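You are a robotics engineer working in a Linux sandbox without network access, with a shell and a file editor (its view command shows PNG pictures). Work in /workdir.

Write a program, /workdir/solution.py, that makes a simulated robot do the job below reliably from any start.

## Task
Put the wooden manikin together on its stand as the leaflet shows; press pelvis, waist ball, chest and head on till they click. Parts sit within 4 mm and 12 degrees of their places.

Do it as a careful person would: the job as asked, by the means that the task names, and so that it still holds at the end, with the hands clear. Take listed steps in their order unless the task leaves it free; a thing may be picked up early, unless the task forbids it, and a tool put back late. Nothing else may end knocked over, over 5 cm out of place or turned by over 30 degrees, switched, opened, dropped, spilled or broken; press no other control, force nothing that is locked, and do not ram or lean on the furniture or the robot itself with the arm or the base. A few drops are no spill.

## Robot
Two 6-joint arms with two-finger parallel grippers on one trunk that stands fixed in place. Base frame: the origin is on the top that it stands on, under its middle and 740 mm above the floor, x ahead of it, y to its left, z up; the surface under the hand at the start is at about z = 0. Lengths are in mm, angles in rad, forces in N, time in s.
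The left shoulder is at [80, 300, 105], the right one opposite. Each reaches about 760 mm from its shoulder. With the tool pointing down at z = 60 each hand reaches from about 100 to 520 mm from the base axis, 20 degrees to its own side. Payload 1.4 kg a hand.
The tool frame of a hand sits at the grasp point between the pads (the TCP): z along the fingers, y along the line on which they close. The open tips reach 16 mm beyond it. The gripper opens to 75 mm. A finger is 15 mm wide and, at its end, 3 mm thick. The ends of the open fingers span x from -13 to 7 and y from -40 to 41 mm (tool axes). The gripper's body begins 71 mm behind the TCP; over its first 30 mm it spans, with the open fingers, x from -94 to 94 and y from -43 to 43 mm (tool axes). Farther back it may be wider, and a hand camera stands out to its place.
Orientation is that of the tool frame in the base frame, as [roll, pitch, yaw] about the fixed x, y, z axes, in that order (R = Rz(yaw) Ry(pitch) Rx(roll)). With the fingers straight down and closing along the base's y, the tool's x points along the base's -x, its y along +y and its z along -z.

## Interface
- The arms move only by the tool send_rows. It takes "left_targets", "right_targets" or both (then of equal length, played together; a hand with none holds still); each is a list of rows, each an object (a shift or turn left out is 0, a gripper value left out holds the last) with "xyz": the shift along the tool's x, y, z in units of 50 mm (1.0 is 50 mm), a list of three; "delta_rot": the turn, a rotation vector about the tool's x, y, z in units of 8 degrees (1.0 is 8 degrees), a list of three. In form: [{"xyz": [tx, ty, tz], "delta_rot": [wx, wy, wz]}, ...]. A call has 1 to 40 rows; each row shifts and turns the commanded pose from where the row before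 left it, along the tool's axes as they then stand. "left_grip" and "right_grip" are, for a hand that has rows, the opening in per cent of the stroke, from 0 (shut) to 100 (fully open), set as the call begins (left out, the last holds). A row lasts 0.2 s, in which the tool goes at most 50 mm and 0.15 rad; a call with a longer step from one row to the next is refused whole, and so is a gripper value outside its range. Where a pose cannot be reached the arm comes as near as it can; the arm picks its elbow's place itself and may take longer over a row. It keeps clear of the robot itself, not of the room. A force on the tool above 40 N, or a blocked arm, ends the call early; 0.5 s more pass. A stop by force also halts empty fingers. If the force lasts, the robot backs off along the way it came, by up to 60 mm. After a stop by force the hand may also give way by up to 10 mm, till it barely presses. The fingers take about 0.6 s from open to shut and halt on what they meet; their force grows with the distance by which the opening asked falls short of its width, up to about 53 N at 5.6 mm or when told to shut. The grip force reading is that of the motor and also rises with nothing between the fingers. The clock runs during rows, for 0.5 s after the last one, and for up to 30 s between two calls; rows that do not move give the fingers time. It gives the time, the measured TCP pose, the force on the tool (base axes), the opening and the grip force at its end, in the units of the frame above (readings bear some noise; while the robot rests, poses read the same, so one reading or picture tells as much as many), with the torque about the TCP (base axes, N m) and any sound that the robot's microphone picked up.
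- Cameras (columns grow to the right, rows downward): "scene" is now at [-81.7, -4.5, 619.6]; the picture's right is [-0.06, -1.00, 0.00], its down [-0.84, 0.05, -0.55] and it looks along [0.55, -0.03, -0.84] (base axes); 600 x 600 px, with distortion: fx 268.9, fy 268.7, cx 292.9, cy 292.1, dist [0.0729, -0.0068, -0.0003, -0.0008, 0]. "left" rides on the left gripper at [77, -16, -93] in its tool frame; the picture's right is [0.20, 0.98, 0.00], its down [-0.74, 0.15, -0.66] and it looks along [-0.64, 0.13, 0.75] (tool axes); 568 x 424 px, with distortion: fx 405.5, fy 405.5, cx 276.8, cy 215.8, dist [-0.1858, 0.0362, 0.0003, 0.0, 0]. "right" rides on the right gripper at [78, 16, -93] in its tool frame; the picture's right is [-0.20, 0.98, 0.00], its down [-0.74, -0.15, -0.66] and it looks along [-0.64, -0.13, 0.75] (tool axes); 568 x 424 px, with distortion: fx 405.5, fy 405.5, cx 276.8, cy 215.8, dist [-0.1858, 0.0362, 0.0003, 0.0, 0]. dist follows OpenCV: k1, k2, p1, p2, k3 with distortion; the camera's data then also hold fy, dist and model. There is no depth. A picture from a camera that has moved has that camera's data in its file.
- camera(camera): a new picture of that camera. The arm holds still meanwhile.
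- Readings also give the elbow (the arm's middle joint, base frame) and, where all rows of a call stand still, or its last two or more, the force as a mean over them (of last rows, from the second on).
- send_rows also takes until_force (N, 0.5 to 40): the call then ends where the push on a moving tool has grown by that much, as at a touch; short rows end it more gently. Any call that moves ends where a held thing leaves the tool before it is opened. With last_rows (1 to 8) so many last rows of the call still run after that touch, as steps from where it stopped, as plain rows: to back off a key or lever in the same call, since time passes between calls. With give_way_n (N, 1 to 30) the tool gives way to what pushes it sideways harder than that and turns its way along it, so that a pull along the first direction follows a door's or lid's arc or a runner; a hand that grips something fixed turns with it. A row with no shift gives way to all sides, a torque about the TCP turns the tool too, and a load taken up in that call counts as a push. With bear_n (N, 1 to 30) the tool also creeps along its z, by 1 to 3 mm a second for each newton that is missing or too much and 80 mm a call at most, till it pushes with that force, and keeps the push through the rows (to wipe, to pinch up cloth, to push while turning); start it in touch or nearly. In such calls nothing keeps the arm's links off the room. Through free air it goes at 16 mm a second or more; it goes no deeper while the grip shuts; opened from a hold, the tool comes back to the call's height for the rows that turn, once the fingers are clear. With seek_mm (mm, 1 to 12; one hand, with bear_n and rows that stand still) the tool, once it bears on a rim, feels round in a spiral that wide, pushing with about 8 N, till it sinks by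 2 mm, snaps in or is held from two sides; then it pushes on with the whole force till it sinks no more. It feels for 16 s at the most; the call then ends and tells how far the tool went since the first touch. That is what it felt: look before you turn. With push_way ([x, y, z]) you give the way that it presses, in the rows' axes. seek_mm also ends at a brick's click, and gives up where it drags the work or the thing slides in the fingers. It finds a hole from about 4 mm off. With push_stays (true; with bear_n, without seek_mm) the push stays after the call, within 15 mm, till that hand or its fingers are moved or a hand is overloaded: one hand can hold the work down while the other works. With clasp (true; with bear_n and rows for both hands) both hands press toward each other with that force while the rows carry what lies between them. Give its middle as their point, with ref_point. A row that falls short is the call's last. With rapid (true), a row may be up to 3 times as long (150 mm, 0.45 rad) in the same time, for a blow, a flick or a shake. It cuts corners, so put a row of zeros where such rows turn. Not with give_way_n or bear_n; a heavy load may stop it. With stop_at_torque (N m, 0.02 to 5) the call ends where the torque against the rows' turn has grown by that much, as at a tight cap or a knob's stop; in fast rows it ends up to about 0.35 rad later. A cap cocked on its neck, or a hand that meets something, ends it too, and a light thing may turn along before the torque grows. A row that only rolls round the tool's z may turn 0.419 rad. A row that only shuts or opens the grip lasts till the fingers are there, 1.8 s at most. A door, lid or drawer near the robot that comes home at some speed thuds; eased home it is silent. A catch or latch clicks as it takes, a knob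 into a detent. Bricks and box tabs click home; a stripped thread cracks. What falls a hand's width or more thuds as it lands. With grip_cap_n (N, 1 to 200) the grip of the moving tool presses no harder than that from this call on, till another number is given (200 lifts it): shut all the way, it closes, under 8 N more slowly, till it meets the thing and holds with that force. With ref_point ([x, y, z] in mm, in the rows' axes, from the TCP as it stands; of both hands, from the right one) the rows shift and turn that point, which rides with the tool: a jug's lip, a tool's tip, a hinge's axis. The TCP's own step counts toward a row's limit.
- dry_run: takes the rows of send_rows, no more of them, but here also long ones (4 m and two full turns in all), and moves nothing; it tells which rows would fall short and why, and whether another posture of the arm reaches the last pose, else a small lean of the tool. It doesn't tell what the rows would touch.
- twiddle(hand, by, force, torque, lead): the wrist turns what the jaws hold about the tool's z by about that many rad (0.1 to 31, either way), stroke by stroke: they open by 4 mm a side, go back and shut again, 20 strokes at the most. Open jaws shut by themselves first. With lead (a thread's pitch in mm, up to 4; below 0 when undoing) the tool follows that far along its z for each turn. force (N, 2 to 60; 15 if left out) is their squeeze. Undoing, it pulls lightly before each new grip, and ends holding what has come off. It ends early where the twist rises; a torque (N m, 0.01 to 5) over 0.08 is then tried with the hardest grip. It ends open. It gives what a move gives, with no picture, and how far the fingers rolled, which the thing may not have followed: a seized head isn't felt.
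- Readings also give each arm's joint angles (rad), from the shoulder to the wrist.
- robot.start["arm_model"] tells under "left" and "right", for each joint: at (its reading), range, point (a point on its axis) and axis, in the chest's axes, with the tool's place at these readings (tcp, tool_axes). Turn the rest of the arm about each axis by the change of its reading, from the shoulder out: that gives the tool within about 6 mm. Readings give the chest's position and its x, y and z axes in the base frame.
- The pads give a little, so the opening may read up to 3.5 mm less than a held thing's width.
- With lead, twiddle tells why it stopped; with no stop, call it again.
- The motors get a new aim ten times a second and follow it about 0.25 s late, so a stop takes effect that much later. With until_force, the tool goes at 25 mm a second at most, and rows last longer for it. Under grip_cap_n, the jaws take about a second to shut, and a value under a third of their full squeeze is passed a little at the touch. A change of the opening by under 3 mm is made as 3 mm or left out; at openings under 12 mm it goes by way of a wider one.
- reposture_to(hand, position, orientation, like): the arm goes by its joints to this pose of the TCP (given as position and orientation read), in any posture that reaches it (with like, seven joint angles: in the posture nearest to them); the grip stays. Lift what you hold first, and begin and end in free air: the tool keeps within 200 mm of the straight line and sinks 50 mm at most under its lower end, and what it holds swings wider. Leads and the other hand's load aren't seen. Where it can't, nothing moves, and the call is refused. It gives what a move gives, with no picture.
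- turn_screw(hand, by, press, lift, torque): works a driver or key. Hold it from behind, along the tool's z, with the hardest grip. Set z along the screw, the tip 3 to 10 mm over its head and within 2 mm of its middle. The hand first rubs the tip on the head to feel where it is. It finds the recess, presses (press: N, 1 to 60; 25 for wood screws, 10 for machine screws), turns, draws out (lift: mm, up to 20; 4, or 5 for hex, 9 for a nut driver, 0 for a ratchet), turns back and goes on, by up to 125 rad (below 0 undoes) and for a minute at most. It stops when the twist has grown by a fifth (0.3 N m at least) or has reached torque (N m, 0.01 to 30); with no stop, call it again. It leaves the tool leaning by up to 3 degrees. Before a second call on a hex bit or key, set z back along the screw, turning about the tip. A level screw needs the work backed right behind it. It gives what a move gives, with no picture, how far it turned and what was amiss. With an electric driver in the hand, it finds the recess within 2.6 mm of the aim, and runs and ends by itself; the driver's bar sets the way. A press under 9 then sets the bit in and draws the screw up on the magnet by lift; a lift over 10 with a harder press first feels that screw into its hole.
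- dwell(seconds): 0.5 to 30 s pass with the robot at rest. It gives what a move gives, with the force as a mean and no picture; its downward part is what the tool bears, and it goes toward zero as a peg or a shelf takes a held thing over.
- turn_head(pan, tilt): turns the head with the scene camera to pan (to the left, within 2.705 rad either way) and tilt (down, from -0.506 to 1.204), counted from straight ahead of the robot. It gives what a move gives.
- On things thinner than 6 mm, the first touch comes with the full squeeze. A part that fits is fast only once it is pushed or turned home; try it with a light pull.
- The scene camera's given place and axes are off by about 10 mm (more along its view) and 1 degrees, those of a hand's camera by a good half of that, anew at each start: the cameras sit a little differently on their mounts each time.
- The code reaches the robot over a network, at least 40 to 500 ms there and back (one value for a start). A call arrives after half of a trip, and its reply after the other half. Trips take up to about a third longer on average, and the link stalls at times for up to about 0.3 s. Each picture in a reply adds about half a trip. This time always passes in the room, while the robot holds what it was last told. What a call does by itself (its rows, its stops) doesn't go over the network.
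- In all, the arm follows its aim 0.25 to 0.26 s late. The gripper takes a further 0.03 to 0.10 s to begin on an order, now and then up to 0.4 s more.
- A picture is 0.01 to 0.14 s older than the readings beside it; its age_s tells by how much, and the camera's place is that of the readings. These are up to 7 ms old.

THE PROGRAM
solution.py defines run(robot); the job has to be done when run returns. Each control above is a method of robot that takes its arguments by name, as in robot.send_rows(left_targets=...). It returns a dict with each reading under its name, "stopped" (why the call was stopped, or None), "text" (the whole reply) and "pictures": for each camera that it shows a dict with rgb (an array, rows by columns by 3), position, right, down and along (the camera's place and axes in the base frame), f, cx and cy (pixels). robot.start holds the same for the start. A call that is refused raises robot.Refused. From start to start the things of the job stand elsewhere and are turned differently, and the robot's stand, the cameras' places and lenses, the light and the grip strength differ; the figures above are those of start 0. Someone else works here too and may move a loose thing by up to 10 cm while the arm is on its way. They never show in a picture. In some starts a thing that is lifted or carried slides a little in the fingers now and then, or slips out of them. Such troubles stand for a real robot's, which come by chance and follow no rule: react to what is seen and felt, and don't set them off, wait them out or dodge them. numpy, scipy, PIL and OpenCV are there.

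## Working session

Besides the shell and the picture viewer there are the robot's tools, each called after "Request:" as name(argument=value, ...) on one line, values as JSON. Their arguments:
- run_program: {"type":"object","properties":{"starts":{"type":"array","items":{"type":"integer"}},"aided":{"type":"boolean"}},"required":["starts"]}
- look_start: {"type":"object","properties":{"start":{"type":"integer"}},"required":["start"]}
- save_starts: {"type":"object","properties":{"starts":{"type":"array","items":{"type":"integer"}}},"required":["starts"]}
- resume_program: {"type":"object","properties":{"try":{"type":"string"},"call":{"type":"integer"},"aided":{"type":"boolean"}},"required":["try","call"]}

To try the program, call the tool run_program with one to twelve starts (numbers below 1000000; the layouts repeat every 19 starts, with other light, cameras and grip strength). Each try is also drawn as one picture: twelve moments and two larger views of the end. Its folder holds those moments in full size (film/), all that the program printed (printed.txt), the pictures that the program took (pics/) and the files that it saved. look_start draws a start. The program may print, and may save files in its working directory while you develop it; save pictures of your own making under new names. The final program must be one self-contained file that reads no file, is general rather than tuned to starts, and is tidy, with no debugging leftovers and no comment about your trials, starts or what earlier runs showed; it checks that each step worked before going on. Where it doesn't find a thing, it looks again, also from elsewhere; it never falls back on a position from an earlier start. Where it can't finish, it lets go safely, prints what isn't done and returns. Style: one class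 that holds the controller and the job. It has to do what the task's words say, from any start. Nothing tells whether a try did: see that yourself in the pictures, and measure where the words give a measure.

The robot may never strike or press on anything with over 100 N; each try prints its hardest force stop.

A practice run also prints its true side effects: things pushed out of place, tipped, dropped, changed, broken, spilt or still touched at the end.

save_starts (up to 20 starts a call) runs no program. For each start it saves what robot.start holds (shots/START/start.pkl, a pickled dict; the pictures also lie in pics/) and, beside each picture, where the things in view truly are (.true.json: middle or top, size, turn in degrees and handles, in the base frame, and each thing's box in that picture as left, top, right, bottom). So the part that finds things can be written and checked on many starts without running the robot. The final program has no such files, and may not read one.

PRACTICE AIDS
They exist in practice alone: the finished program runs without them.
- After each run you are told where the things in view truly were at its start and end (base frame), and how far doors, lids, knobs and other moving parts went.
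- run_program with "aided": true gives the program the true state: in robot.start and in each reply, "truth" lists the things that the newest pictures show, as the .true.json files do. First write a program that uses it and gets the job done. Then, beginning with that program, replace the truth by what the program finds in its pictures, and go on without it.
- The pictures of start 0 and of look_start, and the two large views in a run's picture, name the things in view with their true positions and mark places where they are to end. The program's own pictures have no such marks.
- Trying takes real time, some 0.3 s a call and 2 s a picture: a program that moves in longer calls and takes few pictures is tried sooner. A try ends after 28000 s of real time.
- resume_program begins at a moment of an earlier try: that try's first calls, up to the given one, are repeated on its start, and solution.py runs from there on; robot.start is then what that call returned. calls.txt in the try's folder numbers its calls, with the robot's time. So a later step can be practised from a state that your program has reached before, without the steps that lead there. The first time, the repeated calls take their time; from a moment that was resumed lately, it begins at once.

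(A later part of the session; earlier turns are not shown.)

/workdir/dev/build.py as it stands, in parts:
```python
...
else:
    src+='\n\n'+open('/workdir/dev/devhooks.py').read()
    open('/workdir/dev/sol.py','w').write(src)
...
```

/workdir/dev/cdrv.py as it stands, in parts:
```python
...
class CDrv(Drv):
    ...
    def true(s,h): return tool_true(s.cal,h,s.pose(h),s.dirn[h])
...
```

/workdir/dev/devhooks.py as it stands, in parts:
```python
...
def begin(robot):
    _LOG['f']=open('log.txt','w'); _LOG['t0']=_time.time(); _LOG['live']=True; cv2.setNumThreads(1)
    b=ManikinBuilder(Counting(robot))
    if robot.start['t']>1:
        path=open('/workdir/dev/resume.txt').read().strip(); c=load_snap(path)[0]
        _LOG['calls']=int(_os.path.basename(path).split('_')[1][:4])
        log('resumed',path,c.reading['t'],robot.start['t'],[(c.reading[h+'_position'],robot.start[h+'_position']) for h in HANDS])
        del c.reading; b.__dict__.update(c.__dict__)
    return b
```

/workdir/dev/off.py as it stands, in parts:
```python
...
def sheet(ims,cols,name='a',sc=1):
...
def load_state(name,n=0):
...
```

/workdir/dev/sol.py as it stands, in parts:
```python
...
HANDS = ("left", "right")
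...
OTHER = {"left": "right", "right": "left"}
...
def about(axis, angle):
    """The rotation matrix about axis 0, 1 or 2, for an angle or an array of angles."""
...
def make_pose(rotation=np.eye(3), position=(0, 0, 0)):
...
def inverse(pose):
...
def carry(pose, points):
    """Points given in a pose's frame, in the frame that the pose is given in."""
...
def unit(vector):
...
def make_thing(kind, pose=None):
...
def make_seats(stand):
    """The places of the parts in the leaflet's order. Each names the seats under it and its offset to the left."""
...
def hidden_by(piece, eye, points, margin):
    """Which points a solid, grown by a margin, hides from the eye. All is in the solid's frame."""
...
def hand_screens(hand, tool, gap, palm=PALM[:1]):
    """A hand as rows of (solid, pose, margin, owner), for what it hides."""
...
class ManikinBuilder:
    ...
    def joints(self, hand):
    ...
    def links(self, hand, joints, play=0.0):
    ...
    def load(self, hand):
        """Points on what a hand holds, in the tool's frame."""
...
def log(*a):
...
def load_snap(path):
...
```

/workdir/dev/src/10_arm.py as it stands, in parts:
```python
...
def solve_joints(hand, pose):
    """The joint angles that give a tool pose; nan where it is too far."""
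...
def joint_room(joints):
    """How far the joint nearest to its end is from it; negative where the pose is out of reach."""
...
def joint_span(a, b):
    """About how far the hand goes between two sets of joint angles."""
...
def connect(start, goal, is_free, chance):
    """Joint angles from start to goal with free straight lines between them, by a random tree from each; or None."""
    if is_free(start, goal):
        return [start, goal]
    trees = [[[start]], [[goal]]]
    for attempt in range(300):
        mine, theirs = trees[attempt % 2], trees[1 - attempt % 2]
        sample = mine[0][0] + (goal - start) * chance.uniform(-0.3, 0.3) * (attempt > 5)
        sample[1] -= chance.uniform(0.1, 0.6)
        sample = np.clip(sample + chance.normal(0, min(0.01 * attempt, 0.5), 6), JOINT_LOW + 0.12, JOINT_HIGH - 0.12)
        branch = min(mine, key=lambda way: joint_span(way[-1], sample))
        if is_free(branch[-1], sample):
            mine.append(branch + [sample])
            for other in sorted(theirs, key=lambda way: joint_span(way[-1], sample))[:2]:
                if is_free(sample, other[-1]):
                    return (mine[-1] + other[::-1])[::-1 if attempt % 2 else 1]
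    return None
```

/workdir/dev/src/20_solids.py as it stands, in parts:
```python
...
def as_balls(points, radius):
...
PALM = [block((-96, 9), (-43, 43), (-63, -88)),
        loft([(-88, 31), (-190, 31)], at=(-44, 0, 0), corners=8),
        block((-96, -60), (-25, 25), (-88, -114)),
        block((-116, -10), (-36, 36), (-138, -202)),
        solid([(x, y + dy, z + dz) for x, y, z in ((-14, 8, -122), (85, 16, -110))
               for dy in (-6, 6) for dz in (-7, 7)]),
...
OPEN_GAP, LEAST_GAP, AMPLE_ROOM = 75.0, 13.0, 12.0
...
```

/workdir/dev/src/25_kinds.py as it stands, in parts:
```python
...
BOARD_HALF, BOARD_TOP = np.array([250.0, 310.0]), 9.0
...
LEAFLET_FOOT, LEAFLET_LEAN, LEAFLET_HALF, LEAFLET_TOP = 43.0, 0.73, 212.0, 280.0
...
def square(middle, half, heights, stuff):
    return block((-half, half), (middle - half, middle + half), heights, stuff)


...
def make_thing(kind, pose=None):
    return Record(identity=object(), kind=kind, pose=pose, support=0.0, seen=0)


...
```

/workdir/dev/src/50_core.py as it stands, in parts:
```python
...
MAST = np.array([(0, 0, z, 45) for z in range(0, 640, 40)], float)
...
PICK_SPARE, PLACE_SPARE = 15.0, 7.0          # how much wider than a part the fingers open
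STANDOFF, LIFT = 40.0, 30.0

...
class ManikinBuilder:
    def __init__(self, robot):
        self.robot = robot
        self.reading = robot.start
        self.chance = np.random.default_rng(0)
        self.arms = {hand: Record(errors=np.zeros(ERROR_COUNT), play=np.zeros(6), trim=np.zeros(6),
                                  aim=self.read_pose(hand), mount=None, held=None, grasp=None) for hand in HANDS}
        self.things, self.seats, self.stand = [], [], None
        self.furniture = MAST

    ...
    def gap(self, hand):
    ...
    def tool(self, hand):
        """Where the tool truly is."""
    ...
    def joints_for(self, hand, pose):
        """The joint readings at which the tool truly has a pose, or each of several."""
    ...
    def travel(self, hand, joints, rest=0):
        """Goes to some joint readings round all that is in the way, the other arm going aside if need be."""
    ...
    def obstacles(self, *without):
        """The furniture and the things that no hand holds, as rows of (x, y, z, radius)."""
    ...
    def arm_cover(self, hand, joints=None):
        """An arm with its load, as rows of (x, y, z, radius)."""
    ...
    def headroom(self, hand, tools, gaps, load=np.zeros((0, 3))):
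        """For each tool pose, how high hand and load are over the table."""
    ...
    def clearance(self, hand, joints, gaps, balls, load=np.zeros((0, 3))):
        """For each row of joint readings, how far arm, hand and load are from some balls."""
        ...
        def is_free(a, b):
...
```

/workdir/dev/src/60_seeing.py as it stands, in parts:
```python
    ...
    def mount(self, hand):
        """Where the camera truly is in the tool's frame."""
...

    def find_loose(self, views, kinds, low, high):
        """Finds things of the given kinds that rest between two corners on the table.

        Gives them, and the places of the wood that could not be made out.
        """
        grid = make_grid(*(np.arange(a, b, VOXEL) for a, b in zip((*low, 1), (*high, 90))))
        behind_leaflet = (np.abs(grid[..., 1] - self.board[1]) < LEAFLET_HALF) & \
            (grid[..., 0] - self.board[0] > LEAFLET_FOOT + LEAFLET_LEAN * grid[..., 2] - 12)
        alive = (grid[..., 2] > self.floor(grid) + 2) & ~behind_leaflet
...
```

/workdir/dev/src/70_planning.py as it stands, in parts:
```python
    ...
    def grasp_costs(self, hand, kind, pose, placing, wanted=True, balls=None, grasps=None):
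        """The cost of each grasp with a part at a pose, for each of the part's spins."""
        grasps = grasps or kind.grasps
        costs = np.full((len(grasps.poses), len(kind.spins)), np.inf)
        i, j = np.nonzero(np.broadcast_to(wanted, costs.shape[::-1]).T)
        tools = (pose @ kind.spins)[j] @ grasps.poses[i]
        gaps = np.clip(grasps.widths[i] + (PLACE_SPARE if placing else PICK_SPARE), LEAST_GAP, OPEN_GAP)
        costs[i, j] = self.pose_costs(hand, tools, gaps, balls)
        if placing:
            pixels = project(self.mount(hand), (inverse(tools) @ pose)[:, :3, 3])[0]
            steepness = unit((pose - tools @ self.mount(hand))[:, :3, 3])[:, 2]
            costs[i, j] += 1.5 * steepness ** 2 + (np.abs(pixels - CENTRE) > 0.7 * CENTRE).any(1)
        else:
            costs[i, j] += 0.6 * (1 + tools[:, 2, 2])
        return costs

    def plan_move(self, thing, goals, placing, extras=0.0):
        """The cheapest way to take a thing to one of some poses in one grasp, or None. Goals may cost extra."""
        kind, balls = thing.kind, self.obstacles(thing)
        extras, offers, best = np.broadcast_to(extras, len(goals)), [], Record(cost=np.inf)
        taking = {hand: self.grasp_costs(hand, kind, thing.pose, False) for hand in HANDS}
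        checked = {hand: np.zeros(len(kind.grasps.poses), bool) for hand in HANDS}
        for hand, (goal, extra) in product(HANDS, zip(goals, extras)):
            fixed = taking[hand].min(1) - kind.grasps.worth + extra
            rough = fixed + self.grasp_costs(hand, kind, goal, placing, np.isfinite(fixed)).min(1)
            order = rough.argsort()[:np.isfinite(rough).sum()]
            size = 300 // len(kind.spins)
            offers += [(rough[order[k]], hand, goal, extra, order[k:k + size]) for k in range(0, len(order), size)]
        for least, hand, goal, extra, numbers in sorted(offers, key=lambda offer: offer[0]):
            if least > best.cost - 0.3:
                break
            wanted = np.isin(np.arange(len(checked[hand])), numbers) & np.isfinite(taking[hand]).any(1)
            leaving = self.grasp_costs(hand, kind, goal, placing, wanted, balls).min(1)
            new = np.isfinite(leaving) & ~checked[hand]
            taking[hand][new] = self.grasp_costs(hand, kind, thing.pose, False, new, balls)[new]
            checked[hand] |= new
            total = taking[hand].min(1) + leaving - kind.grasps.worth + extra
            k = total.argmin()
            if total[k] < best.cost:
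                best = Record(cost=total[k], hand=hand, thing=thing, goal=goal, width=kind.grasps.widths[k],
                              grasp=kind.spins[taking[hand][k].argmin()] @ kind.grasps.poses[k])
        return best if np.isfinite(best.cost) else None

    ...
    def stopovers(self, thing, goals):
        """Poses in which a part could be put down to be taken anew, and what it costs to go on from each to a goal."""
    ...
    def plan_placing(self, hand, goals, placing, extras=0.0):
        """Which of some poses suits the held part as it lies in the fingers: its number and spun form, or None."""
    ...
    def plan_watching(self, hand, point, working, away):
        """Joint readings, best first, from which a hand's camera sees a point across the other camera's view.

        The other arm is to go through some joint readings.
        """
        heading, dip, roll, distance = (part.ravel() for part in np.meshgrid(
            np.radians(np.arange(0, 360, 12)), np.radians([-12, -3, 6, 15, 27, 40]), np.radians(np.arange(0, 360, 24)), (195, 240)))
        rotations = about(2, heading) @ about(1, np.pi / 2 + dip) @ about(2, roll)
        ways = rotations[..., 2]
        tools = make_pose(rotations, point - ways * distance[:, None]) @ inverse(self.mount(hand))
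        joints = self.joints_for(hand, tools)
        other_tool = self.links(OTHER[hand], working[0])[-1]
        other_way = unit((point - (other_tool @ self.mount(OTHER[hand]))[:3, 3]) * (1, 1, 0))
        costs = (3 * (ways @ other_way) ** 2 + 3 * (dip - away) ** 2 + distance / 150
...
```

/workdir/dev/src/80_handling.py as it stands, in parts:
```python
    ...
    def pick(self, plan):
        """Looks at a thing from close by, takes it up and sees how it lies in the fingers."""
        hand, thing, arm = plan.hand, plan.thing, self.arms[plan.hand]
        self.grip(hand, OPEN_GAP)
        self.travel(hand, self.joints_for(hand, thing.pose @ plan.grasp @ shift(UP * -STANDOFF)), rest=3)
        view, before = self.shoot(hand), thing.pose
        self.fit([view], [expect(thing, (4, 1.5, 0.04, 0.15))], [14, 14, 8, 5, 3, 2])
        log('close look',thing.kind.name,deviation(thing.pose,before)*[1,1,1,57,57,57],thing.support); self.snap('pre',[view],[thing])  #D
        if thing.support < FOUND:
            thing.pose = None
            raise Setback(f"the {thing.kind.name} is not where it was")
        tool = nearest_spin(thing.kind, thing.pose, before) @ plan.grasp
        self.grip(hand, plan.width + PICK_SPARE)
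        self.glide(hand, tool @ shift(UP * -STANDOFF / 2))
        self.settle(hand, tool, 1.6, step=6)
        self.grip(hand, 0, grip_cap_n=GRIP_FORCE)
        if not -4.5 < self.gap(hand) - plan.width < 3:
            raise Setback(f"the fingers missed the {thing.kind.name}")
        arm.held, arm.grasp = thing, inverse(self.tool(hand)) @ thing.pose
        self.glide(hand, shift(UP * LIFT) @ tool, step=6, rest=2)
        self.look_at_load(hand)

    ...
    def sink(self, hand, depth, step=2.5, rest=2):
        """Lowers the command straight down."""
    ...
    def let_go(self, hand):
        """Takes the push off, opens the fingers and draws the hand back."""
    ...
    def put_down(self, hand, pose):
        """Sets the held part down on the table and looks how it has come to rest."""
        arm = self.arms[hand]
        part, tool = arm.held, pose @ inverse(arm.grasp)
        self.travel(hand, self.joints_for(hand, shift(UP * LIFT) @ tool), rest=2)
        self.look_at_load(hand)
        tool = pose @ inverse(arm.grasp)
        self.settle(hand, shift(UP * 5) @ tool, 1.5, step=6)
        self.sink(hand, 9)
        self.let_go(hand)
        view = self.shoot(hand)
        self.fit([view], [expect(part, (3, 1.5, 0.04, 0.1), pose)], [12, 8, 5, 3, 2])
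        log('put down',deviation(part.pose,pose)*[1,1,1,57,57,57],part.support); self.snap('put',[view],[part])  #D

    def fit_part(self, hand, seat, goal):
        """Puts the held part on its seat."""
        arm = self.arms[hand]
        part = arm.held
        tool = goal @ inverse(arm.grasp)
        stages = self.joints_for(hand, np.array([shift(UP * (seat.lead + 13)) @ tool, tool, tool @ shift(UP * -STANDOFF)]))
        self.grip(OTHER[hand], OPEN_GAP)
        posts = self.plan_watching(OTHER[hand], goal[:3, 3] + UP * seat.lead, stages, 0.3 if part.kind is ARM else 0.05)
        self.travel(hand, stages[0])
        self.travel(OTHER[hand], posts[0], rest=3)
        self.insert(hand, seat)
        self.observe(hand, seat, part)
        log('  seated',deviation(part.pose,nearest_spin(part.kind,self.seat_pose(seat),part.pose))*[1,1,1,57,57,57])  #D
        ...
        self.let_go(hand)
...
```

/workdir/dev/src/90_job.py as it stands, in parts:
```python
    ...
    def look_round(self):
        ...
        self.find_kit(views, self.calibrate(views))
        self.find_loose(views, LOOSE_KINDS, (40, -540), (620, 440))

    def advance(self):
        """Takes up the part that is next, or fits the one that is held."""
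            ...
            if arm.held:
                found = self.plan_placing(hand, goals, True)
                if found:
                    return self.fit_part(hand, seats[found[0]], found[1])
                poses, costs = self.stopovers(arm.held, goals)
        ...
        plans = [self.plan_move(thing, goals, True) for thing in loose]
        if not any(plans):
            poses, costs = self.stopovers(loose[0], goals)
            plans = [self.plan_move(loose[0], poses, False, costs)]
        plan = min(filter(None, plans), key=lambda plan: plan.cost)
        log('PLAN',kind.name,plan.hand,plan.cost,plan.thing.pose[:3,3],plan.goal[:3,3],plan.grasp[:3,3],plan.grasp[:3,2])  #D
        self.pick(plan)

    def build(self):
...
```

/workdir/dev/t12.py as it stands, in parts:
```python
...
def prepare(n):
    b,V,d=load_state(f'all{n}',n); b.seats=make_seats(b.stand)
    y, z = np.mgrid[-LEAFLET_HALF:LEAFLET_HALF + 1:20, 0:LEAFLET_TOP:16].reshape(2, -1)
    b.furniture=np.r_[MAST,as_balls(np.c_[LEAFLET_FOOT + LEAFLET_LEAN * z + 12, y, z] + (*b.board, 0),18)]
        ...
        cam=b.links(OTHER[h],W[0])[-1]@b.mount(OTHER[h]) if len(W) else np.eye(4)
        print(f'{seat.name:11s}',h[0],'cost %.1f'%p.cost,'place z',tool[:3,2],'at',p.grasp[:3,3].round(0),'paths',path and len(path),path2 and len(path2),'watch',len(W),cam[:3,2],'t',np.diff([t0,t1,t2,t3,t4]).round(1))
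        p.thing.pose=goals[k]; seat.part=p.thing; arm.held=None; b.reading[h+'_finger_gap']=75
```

View /workdir/tmp/a.png

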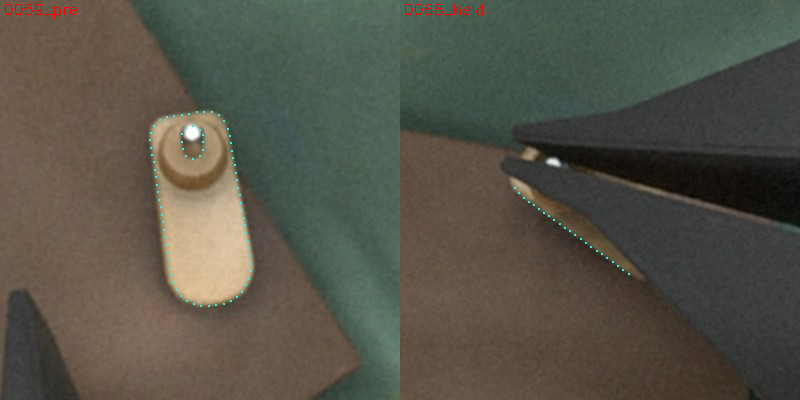

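```bash
cd /workdir/dev; ls ../runs/012_start0/film; python3 - <<'E'
from off import *
b,V,T=load_snap('/workdir/runs/012_start0/v_0068_held.pkl')
q=b.joints('left'); print(np.degrees(q)); L=b.links('left',q)
for l in L: print(l[:3,3].round(0),l[:3,0],l[:3,2])
import glob
F=sorted(glob.glob('/workdir/runs/012_start0/film/*')); ims=[cv2.imread(f)[...,::-1] for f in F if f.endswith(('png','jpg'))]; print([i.shape for i in ims][:3]); sheet(ims[8:10],2)
E
```

```text
00_0s.png
01_16s.png
02_31s.png
03_43s.png
04_60s.png
05_70s.png
06_79s.png
07_94s.png
08_106s.png
09_132s.png
10_148s.png
11_166s.png
[-19.74   5.39 137.04  68.28  49.62  51.4 ]
[ 57. 300. 107.] [0.95 0.31 0.02] [-0.02 -0.    1.  ]
[ 76. 306. 107.] [ 0.95  0.31 -0.09] [0.08 0.03 1.  ]
[ 97. 315. 370.] [-0.75 -0.25 -0.61] [ 0.58  0.19 -0.79]
[285. 376. 213.] [-0.84 -0.28  0.46] [-0.44 -0.15 -0.89]
[252. 365. 147.] [-0.84 -0.28  0.46] [-0.14 -0.73 -0.67]
[226. 215.  68.] [-0.08 -0.67  0.74] [-0.14 -0.73 -0.67]
[(400, 640, 3), (400, 640, 3), (400, 640, 3)]
```

View /workdir/tmp/a.png

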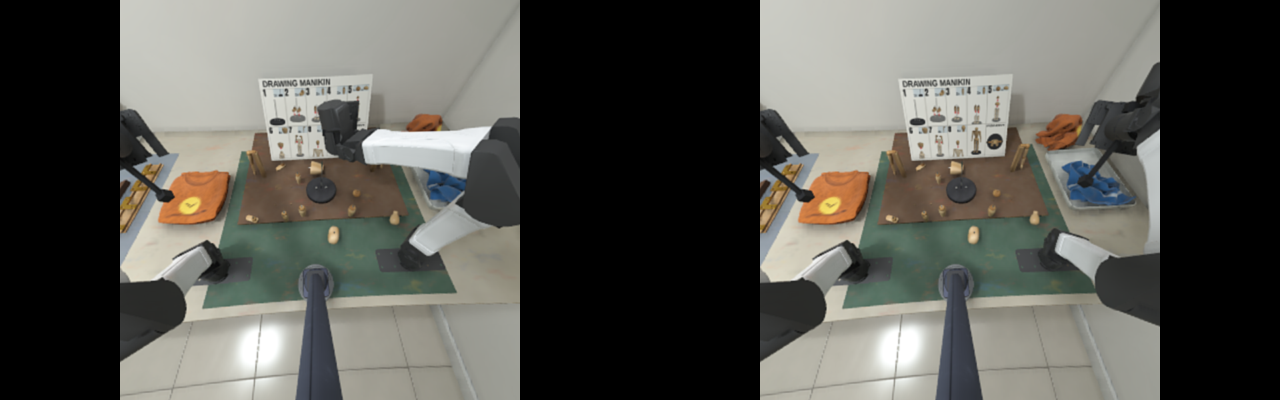

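```bash
cd /workdir/dev; python3 - <<'E'
from off import *
ims=[cv2.imread(f'/workdir/runs/012_start0/film/{f}.png')[100:360,120:420,::-1] for f in ('09_132s','10_148s','11_166s')]; sheet(ims,3,sc=1.7)
E
sed -n 58,68p ../runs/012_start0/calls.txt | cut -c1-200
```

```text
58 136.6 s send_rows
59 136.7 s camera
60 138.0 s send_rows
61 139.0 s send_rows
62 140.6 s send_rows
63 141.6 s send_rows
64 142.6 s send_rows
65 143.7 s send_rows
66 145.6 s send_rows
67 147.5 s send_rows
68 147.6 s camera
```

View /workdir/tmp/a.png

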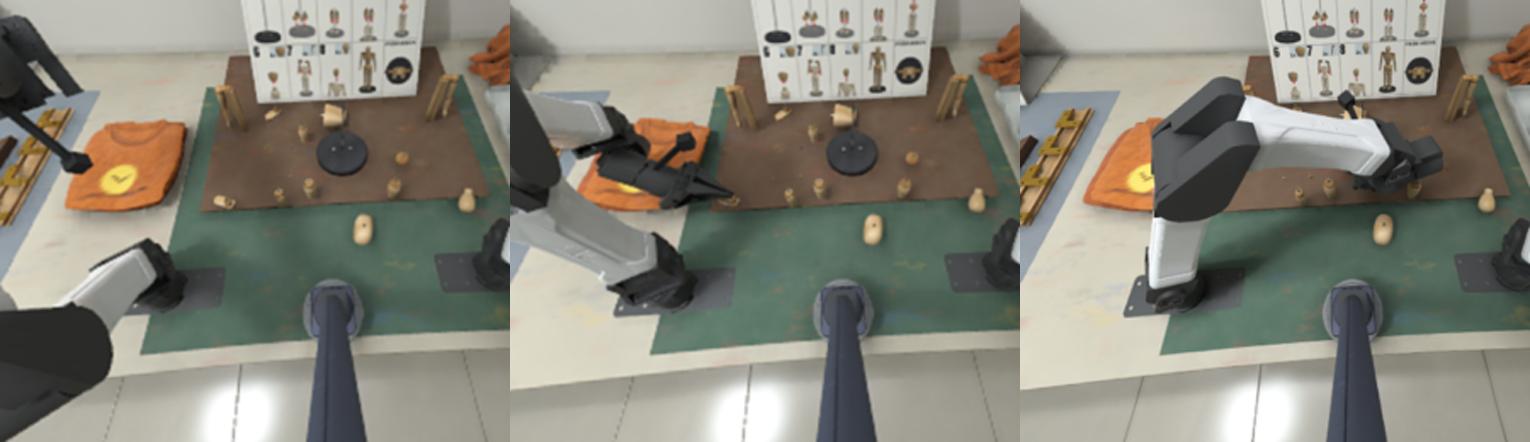

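```bash
cd /workdir/dev; python3 - <<'E'
import json,glob,numpy as np
for n in range(19):
    T={}
    for f in sorted(glob.glob(f'/workdir/shots/{n}/pics/*.true.json')):
        for t in json.load(open(f))['things']: T[(t['name'],tuple(t['centre']))]=t
    T=list(T.values()); A=[t['centre'] for t in T if t['name']=='manikin arm']; s=np.mean(A,0)[:2]-[90,5]
    out=[]
    for t in T:
        if 'manikin' in t['name']: continue
        if 'size' in t:
            c=np.array(t['centre']); y=np.radians(t['yaw']); R=np.array([[np.cos(y),-np.sin(y)],[np.sin(y),np.cos(y)]]); P=np.array([[a,b] for a in(-1,1) for b in(-1,1)])*t['size'][:2]/2@R.T+c[:2]; top=t['foot_top_z'][1]
        else: P=np.array(t['corners'])[:,:2]; top=t['top_z']
        P=P-s; out.append(f"{t['name'].split()[-1][:5]} x{P[:,0].min():.0f}..{P[:,0].max():.0f} y{P[np.abs(P[:,1]).argmin(),1]:.0f} z{top:.0f}")
    far=[(t['name'][8:],(np.array(t['centre'][:2])-s).astype(int).tolist()) for t in T if 'manikin' in t['name'] and abs(t['centre'][1]-s[1])>265]
    print(n,s,'; '.join(out),far)
E
```

```text
0 [335. -40.] t-shi x-124..124 y362 z41; t-shi x-116..132 y367 z22; towel x-91..94 y-409 z74; tray x-110..180 y-390 z25 []
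1 [ 335. -140.] t-shi x-124..124 y362 z41; t-shi x-116..132 y367 z22 [('foot', [-83, 280])]
2 [285.  10.] t-shi x-124..124 y362 z41; t-shi x-116..132 y367 z22; tray x-110..180 y-390 z25; towel x-91..94 y-409 z74 [('foot', [-22, 296]), ('head', [-150, -281])]
3 [335. -40.] t-shi x-124..124 y362 z41; t-shi x-116..132 y367 z22; towel x-91..94 y-409 z74 []
4 [ 335. -140.] t-shi x-124..124 y362 z41; t-shi x-116..132 y367 z22 [('foot', [-92, 285])]
5 [335. -40.] t-shi x-124..124 y362 z41; t-shi x-116..132 y367 z22; towel x-91..94 y-409 z74; tray x-110..180 y-390 z25 [('head', [76, -353])]
6 [335. -40.] t-shi x-124..124 y362 z41; t-shi x-116..132 y367 z22; towel x-91..94 y-409 z74 [('foot', [-51, 309])]
7 [335. -40.] t-shi x-124..124 y362 z41; t-shi x-116..132 y367 z22; towel x-91..94 y-409 z74 [('foot', [-37, 300]), ('head', [121, -369])]
8 [285. -90.] t-shi x-124..124 y362 z41; t-shi x-116..132 y367 z22 [('foot', [-26, 315]), ('head', [-56, -273])]
9 [ 335. -190.] t-shi x-124..124 y362 z41; t-shi x-116..132 y367 z22 [('foot', [-72, 308]), ('foot', [-142, 294])]
10 [335.  10.] t-shi x-124..124 y362 z41; towel x-91..94 y-409 z74; tray x-110..180 y-390 z25; t-shi x-116..132 y367 z22 [('foot', [-107, 275])]
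11 [ 335. -140.] t-shi x-124..124 y362 z41; t-shi x-116..132 y367 z22 [('foot', [154, 298]), ('foot', [-22, 276])]
12 [335. -40.] t-shi x-124..124 y362 z41; t-shi x-116..132 y367 z22; towel x-91..94 y-409 z74 [('foot', [149, 290])]
13 [ 335. -140.] t-shi x-124..124 y362 z41; t-shi x-116..132 y367 z22 [('chest', [15, -285])]
14 [335. -40.] t-shi x-124..124 y362 z41; t-shi x-116..132 y367 z22; towel x-91..94 y-409 z74; tray x-110..180 y-390 z25 []
15 [ 335. -140.] t-shi x-124..124 y362 z41; t-shi x-116..132 y367 z22 [('foot', [-25, 290]), ('foot', [86, 342])]
16 [335. -90.] t-shi x-124..124 y362 z41; t-shi x-116..132 y367 z22 [('foot', [-105, 344])]
17 [285.  10.] t-shi x-124..124 y362 z41; t-shi x-116..132 y367 z22; tray x-110..180 y-390 z25; towel x-91..94 y-409 z74 [('foot', [25, 284])]
18 [ 335. -140.] t-shi x-124..124 y362 z41; t-shi x-116..132 y367 z22 [('foot', [139, 338]), ('foot', [-119, 303])]
```

```bash
cd /workdir/dev; python3 - <<'E'
p='/workdir/dev/src/60_seeing.py'; s=open(p).read()
a=s.index("        y, z = np.mgrid[-LEAFLET_HALF"); b=s.index("    def find_loose")
s=s[:a]+'''
    def furnish(self):
        """Covers the mast, the leaflet and whatever may stand to the sides of the kit with balls."""
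        y, z = np.mgrid[-LEAFLET_HALF:LEAFLET_HALF + 1:20, 0:LEAFLET_TOP:16].reshape(2, -1)
        balls = [as_balls(np.c_[LEAFLET_FOOT + LEAFLET_LEAN * z + 12, y, z], 18)]
        ys = np.concatenate([carry(thing.pose, thing.kind.rough_skin)[:, 1] for thing in self.things
                             if thing.pose is not None]) - self.board[1]
        for side, (beyond, radius) in product((1, -1), ((22, 22), (52, 22), (70, 40), (125, 40), (180, 40))):
            edge, x = max(BOARD_HALF[1] + 50, (side * ys).max() + 3), np.arange(-280, 120, 0.8 * radius)
            balls.append(as_balls(np.c_[x, 0 * x + side * (edge + beyond), 0 * x + radius], radius))
        self.furniture = np.r_[MAST, np.concatenate(balls) + (*self.board, 0, 0)]

'''+s[b:]
open(p,'w').write(s)
p='/workdir/dev/src/90_job.py'; s=open(p).read()
s=s.replace("(40, -540), (620, 440))\n","(40, -540), (620, 440))\n        self.furnish()\n")
a=s.index("        if not any(plans):"); b=s.index("        plan = min(")
s=s[:a]+'''        for thing in loose if min((plan.cost for plan in plans if plan), default=np.inf) > DETOUR_COST + 2 else ():
            poses, costs = self.stopovers(thing, goals)
            plans.append(self.plan_move(thing, poses, False, costs + DETOUR_COST + 3 * thing.stopovers))
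'''+s[b:]
s=s.replace("        self.pick(plan)\n","        self.pick(plan)\n")
s=s.replace('''                found = self.plan_placing(hand, goals, True)
                if found:
''','''                found = arm.placing and self.plan_placing(hand, goals, True)
                if found:
''')
open(p,'w').write(s)
p='/workdir/dev/src/25_kinds.py'; s=open(p).read()
s=s.replace("support=0.0, seen=0)","support=0.0, seen=0, stopovers=0)")
open(p,'w').write(s)
p='/workdir/dev/src/80_handling.py'; s=open(p).read()
s=s.replace("arm.held, arm.grasp = thing, inverse(self.tool(hand)) @ thing.pose","arm.held, arm.grasp, arm.placing = thing, inverse(self.tool(hand)) @ thing.pose, plan.placing")
s=s.replace("        self.sink(hand, 9)\n        self.let_go(hand)\n","        self.sink(hand, 9)\n        self.let_go(hand)\n        part.stopovers += 1\n")
s=s.replace('''        self.travel(hand, stages[0])
        self.travel(OTHER[hand], posts[0], rest=3)
''','''        self.travel(hand, stages[0])
        self.travel(OTHER[hand], posts[0], rest=3)
''')
open(p,'w').write(s)
p='/workdir/dev/src/50_core.py'; s=open(p).read()
s=s.replace("STANDOFF, LIFT = 40.0, 30.0","STANDOFF, LIFT, DETOUR_COST = 40.0, 30.0, 1.5").replace("held=None, grasp=None)","held=None, grasp=None, placing=False)")
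open(p,'w').write(s)
p='/workdir/dev/src/70_planning.py'; s=open(p).read()
s=s.replace("hand=hand, thing=thing, goal=goal, width=kind.grasps.widths[k],","hand=hand, thing=thing, placing=placing, width=kind.grasps.widths[k],\n                              goal=goal,  #D")
s=s.replace("1.5 * steepness ** 2","5 * steepness ** 2")
a=s.index("        heading, dip, roll, distance ="); 
s=s[:a]+'''        heading, dip, roll, distance, nod, shake = self.chance.uniform(
            (0, -0.25, 0, 170, -0.33, -0.25), (2 * np.pi, 1.0, 2 * np.pi, 300, 0.05, 0.25), (40000, 6)).T
        rotations = about(2, heading) @ about(1, np.pi / 2 + dip) @ about(2, roll)
        ways = rotations[..., 2]
        eyes = point - ways * distance[:, None]
        tools = make_pose(rotations @ about(0, nod) @ about(1, shake), eyes) @ inverse(self.mount(hand))
        keep = np.nonzero(joint_room(solve_joints(hand, tools)) > 0.14)[0]
        keep = keep[self.headroom(hand, tools[keep], OPEN_GAP) > 20]
        tools, ways, eyes, joints = tools[keep], ways[keep], eyes[keep], self.joints_for(hand, tools[keep])
        other = OTHER[hand]
        other_tool = self.links(other, working[0])[-1]
        other_way = unit(point - (other_tool @ self.mount(other))[:3, 3])
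        costs = (3 * (ways @ other_way) ** 2 + 3 * (dip[keep] - away) ** 2 + distance[keep] / 120
                 + joint_span(joints, self.joints(hand)) / 1500)
        balls = np.concatenate([self.obstacles(), *(self.arm_cover(other, stage) for stage in working)])
        keep = costs.argsort()[:1500]
        keep = keep[self.clearance(hand, joints[keep], OPEN_GAP, balls) >= AMPLE_ROOM][:50]
        screens = hand_screens(other, other_tool, self.gap(other), PALM)
        screens += [(piece, thing.pose, 2.0, thing) for thing in self.things for piece in thing.kind.pieces
                    if thing.pose is not None and np.linalg.norm((thing.pose[:3, 3] - point)[:2]) > 30
                    and thing is not self.arms[other].held]
        marks = point + np.array(list(product((-10, 10), (-14, 14), (-8, 2, 14))))
        for k in keep:
            costs[k] += 5 * np.any([hidden_by(piece, carry(inverse(pose), eyes[k]), carry(inverse(pose), marks), margin)
                                    for piece, pose, margin, _ in screens + hand_screens(hand, tools[k], OPEN_GAP)], 0).mean()
        log('watch',len(keep),np.sort(costs[keep])[:3],[(ways[k],np.linalg.norm(eyes[k]-point).round()) for k in keep[costs[keep].argsort()][:1]],other_way)  #D
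        return joints[keep[costs[keep].argsort()]]
'''
open(p,'w').write(s)
p='/workdir/dev/src/10_arm.py'; s=open(p).read()
s=s.replace("return (mine[-1] + other[::-1])[::-1 if attempt % 2 else 1]","return tighten((mine[-1] + other[::-1])[::-1 if attempt % 2 else 1], is_free, chance)")
s+='''

def tighten(path, is_free, chance):
    """The path with its corners drawn in as far as it stays free."""
    for _ in range(30):
        if len(path) > 2:
            k = chance.integers(1, len(path) - 1)
            before, corner, after = path[k - 1:k + 2]
            drawn = corner + ((before + after) / 2 - corner) * chance.uniform(0, 1) * (chance.random(6) < 0.6)
            if len(path) > 3 and is_free(before, after):
                del path[k]
            elif is_free(before, drawn) and is_free(drawn, after):
                path[k] = drawn
    return path
'''
open(p,'w').write(s)
s=open('t12.py').read()
a=s.index("    y, z = np.mgrid"); b=s.index("    return b")
s=s[:a]+"    b.furnish()\n"+s[b:]
s=s.replace("b,V,d=load_state(f'all{n}',n);","b,V,d=load_state(f'all{n}',n); del V;")
s=s.replace("'watch',len(W),cam[:3,2]","'watch',len(W),unit(goal[:3,3]-cam[:3,3]),np.linalg.norm(goal[:3,3]-cam[:3,3]).round()")
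open('t12.py','w').write(s)
E
python3 build.py main; export OMP_NUM_THREADS=1 OPENBLAS_NUM_THREADS=1; python3 t12.py 3 > ../tmp/o1.txt & python3 t12.py 10 > ../tmp/o2.txt; wait; cut -c1-170 ../tmp/o1.txt; head -5 ../tmp/o2.txt | cut -c1-170
```

```text
left foot   r cost 7.2 place z [ 0.  0. -1.] at [-11.  -0.  23.] paths 2 3 watch 3 [ 0.88 -0.47 -0.12] 269.0 t [0.5 0.  1.9 0.6]
   detour foot r cost 2.1 [422.  75.  10.] [-0.01 -0.    1.  ] -> [ 262. -171.    9.] [0. 0. 1.] [ 0.17 -0.98  0.  ] t 1.6 0.9
right foot  r cost 1.5 place z [ 0.22  0.78 -0.59] at [-2. -9. 32.] paths 2 3 watch 50 [ 0.83 -0.41 -0.38] 242.0 t [0.2 0.  0.1 0.7]
right shin  r cost 0.6 place z [-0.07  0.81 -0.59] at [-4. -1. 38.] paths 2 3 watch 50 [ 0.94 -0.25 -0.24] 209.0 t [0.7 0.  0.1 0.7]
left shin   l cost 0.8 place z [ 0.07 -0.81 -0.59] at [ 2.  4. 38.] paths 2 4 watch 50 [ 0.9   0.41 -0.13] 211.0 t [0.3 0.  1.2 0.7]
left thigh  l cost 0.1 place z [ 0.28 -0.91 -0.31] at [-5.  0. 41.] paths 2 4 watch 50 [ 0.9   0.43 -0.12] 208.0 t [0.4 0.  1.7 0.6]
right thigh r cost 0.6 place z [ 0.1   0.8  -0.59] at [-1. -0. 40.] paths 3 5 watch 50 [ 0.93 -0.3  -0.21] 210.0 t [0.3 0.8 1.4 0.6]
pelvis      r cost 1.1 place z [ 0.01  0.67 -0.74] at [-0. -3. 19.] paths 2 4 watch 50 [ 0.92 -0.35 -0.18] 218.0 t [0.1 0.  1.7 0.5]
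waist ball  r cost 4.5 place z [0.12 0.99 0.1 ] at [-11.   0.  10.] paths 2 4 watch 50 [ 0.9  -0.44 -0.  ] 204.0 t [0.1 0.  2.2 0.5]
chest       r cost 2.2 place z [ 0.99 -0.02  0.1 ] at [-1.  0. 42.] paths 3 2 watch 50 [-0.19 -0.97 -0.14] 226.0 t [0.1 1.  0.2 0.5]
left arm    l cost 2.0 place z [ 0.21 -0.84 -0.5 ] at [-2. 32.  3.] paths 2 4 watch 50 [ 0.88  0.45 -0.17] 194.0 t [0.2 0.  0.6 0.5]
right arm   r cost 2.9 place z [ 0.22  0.78 -0.59] at [ 2. 31.  4.] paths 2 4 watch 50 [ 0.86 -0.49 -0.15] 201.0 t [0.1 0.  0.7 0.5]
head        r cost 0.1 place z [ 0.75  0.52 -0.41] at [-5.  0. 35.] paths 2 4 watch 50 [ 0.43 -0.89 -0.12] 205.0 t [0.2 0.  1.3 0.4]
left foot   l cost 2.7 place z [-0.01 -0.81 -0.59] at [ 0.  9. 32.] paths 2 3 watch 50 [ 0.73  0.61 -0.3 ] 237.0 t [0.8 0.  0.1 0.8]
   detour foot l cost 2.7 [459. 131.  10.] [ 0.01 -0.    1.  ] -> [ 262. -221.    9.] [0. 0. 1.] [ 0.17 -0.98  0.  ] t 1.7 0.7
right foot  r cost 1.8 place z [ 0.22  0.78 -0.59] at [-2. -9. 32.] paths 2 3 watch 50 [ 0.9  -0.37 -0.21] 227.0 t [0.2 0.  0.1 0.7]
left shin   l cost 0.7 place z [-0.1  -0.8  -0.59] at [-3. -2. 38.] paths 2 4 watch 50 [ 0.87  0.37 -0.34] 253.0 t [0.6 0.  1.1 0.7]
shin NONE [(array([204.25, -30.36,   6.68]), array([-0.89, -0.43,  0.13]))]
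```

```bash
cd /workdir/dev; python3 - <<'E'
s=open('devhooks.py').read()
s=s.replace("        del c.reading; b.__dict__.update(c.__dict__)\n","""        del c.reading; fresh=b.arms; b.__dict__.update(c.__dict__); upgrade(b,fresh)
""")
s+='''def upgrade(b,fresh):
    for h in HANDS: b.arms[h].__dict__.update(vars(fresh[h])|vars(b.arms[h]))
    for t in b.things: t.__dict__.update(vars(make_thing(t.kind))|vars(t))
    if b.stand:
        old=b.seats; b.seats=make_seats(b.stand)
        for s,o in zip(b.seats,old): s.part=o.part
        if len(b.furniture)<500: b.furnish()
'''
open('devhooks.py','w').write(s)
E
python3 build.py main; echo /workdir/runs/012_start0/ck_0056.pkl > resume.txt; sed -n 55,57p ../runs/012_start0/calls.txt
```

```text
55 106.1 s camera
56 112.4 s send_rows
57 131.6 s send_rows
```

Request:
resume_program(try="012_start0", call=56)

```text
start 0: the program ran to its end; ended at 135 s after 9 calls; force stops 0; side effects: mk foot0 is still touched; picture: runs/013_start0/film.png
truly, at the start (base frame, mm): manikin foot middle [224.0, 218.0, 25.0], turned 157.0 degrees; manikin shin middle [381.0, 49.0, 44.0], turned -43.0 degrees; manikin thigh middle [231.0, 35.0, 46.0], turned -99.0 degrees; manikin foot middle [468.0, 127.0, 25.0], turned -140.0 degrees; manikin shin middle [215.0, 95.0, 44.0], turned -165.0 degrees; manikin thigh middle [221.0, -139.0, 46.0], turned 63.0 degrees; manikin arm middle [425.0, 211.0, 88.0], turned 90.0 degrees; manikin arm middle [425.0, -281.0, 88.0], turned -90.0 degrees; manikin pelvis middle [148.0, -69.0, 21.0], turned -13.0 degrees; manikin waist ball middle [307.0, -177.0, 26.0], turned -152.0 degrees; manikin chest middle [440.0, -23.0, 27.0], turned 173.0 degrees; manikin head middle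 [196.0, -292.0, 17.0], turned -118.0 degrees; folded orange t-shirt middle [335.0, 432.0, 31.0], turned -89.0 degrees; folded orange t-shirt middle [343.0, 437.0, 10.0], turned -91.0 degrees; blue towel middle [329.0, -541.0, 27.0], its own corners [[376.0, -579.0, 7.0], [429.0, -474.0, 9.0], [271.0, -449.0, 7.0], [244.0, -633.0, 50.0]], 24% lying open; white tray middle [370.0, -540.0, 13.0], turned -90.0 degrees
truly, at the end (base frame, mm): manikin foot middle [223.0, 219.0, 52.0], turned 157.0 degrees; manikin shin middle [381.0, 49.0, 44.0], turned -43.0 degrees; manikin thigh middle [231.0, 35.0, 46.0], turned -99.0 degrees; manikin foot middle [468.0, 127.0, 25.0], turned -140.0 degrees; manikin shin middle [215.0, 95.0, 44.0], turned -165.0 degrees; manikin thigh middle [221.0, -139.0, 46.0], turned 63.0 degrees; manikin arm middle [425.0, 211.0, 88.0], turned 90.0 degrees; manikin arm middle [425.0, -281.0, 88.0], turned -90.0 degrees; manikin pelvis middle [148.0, -69.0, 21.0], turned -13.0 degrees; manikin waist ball middle [307.0, -177.0, 26.0], turned -152.0 degrees; manikin chest middle [440.0, -23.0, 27.0], turned 173.0 degrees; manikin head middle [196.0, -292.0, 17.0], turned -118.0 degrees; folded orange t-shirt middle [335.0, 432.0, 31.0], turned -89.0 degrees; blue towel middle [329.0, -541.0, 27.0], its own corners [[376.0, -579.0, 7.0], [429.0, -474.0, 9.0], [271.0, -449.0, 7.0], [244.0, -633.0, 50.0]], 24% lying open; folded orange t-shirt middle [343.0, 437.0, 10.0], turned -91.0 degrees; white tray middle [370.0, -540.0, 13.0], turned -90.0 degrees
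ution.py", line 1676, in run
    try: b.build()
         ~~~~~~~^^
  File "solution.py", line 1580, in build
    self.advance()
    ~~~~~~~~~~~~^^
  File "solution.py", line 1565, in advance
    return self.put_down(hand, self.plan_placing(hand, poses, False, costs)[1])
                               ~~~~~~~~~~~~~~~~~~~~~~~~~~~~~~~~~~~~~~~~~~~~^^^
TypeError: 'NoneType' object is not subscriptable
```

```bash
cd /workdir/dev; ls; wc -l src/*; cat /workdir/runs/013_start0/log.txt; ls /workdir/runs/013_start0
```

```text
__pycache__
build.py
calib.py
carve.py
cdrv.py
chk.py
coarse.py
core0.py
design.py
devhooks.py
dims.py
drv.py
exp
fake.py
fake2.py
fitkin.py
fitkin2.py
fitkin3.py
fitshape.py
kin.py
meas.py
mon.sh
off.py
pics.py
resume.txt
sfm.py
shapes.py
sheet.py
sol.py
src
t1.py
t10.py
t11.py
t12.py
t13.py
t2.py
t3.py
t4.py
t5.py
t6.py
t7.py
t8.py
t9.py
tip.py
   95 src/00_head.py
  139 src/10_arm.py
  111 src/20_solids.py
  155 src/25_kinds.py
  112 src/30_pictures.py
  174 src/40_edges.py
  214 src/50_core.py
  251 src/60_seeing.py
  150 src/70_planning.py
  138 src/80_handling.py
   41 src/90_job.py
 1580 total
[56 0s] resumed /workdir/runs/012_start0/ck_0056.pkl 112.4 112.4 [([306.3, 414.2, 247.0], [306.2, 414.2, 246.9]), ([306.1, -414.5, 248.5], [306.2, -414.4, 248.4])]
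[56 0s] CHECKPOINT 56 112.4
[56 8s] PLAN foot left 2.62 [223.91 201.92   9.63] [301.88 150.64   9.  ] [-8.  0. 17.] [ 0.  0. -1.]
[57 12s]   mv l 1 {'left_grip': 100.0} at [310.6 409.2 255.1] lag [ 0.6 -0.3 -2.2] F [1.2, -1.3, -0.4] gap 75.0 0.1  
[58 16s]   mv l 27  at [228.7 210.6  67.5] lag [0.7 1.6 0.7] F [-0.2, 0.9, 0.3] gap 75.0 0.0  
[59 17s] close look foot [ 0.53  0.97  1.42  0.07 -0.31 -0.34] 0.64
[60 18s]   mv l 1 {'left_grip': np.float64(44.8)} at [229.  210.7  66.8] lag [1.1 1.8 0. ] F [-0.5, -0.5, 0.7] gap 33.2 0.1  
[61 19s]   mv l 2  at [228.3 210.6  48.9] lag [0.2 0.6 0.7] F [-0.3, 0.3, 1.2] gap 33.2 0.2  
[62 20s]   mv l 5  at [227.1 210.5  28.7] lag [-1.   0.3  0.6] F [-0.2, 1.1, 0.9] gap 33.2 0.1  
[63 22s]   mv l 1 {'left_grip': 0.0, 'grip_cap_n': 30.0} at [227.  210.6  27.5] lag [-1.1  0.3 -0.6] F [-1.7, 3.0, 1.0] gap 18.5 31.2  
[64 25s]   mv l 8  at [226.9 210.8  55.5] lag [-0.8  1.2 -2.5] F [-0.6, -0.4, -1.0] gap 18.5 31.3  
[65 26s] in hand [-1.45  2.43  0.73  5.14  3.5  -0.17] 0.54
[65 26s] CHECKPOINT 65 134.5
[65 28s] placing costs [inf inf inf inf] inf
[65 28s] Traceback (most recent call last):
  File "solution.py", line 1676, in run
    try: b.build()
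         ~~~~~~~^^
  File "solution.py", line 1580, in build
    self.advance()
    ~~~~~~~~~~~~^^
  File "solution.py", line 1565, in advance
    return self.put_down(hand, self.plan_placing(hand, poses, False, costs)[1])
                               ~~~~~~~~~~~~~~~~~~~~~~~~~~~~~~~~~~~~~~~~~~~~^^^
TypeError: 'NoneType' object is not subscriptable

calls.txt
ck_0056.pkl
ck_0065.pkl
film
film.png
log.txt
pics
printed.txt
s_0059_pre.jpg
s_0065_held.jpg
solution.py
v_0059_pre.pkl
v_0065_held.pkl
```

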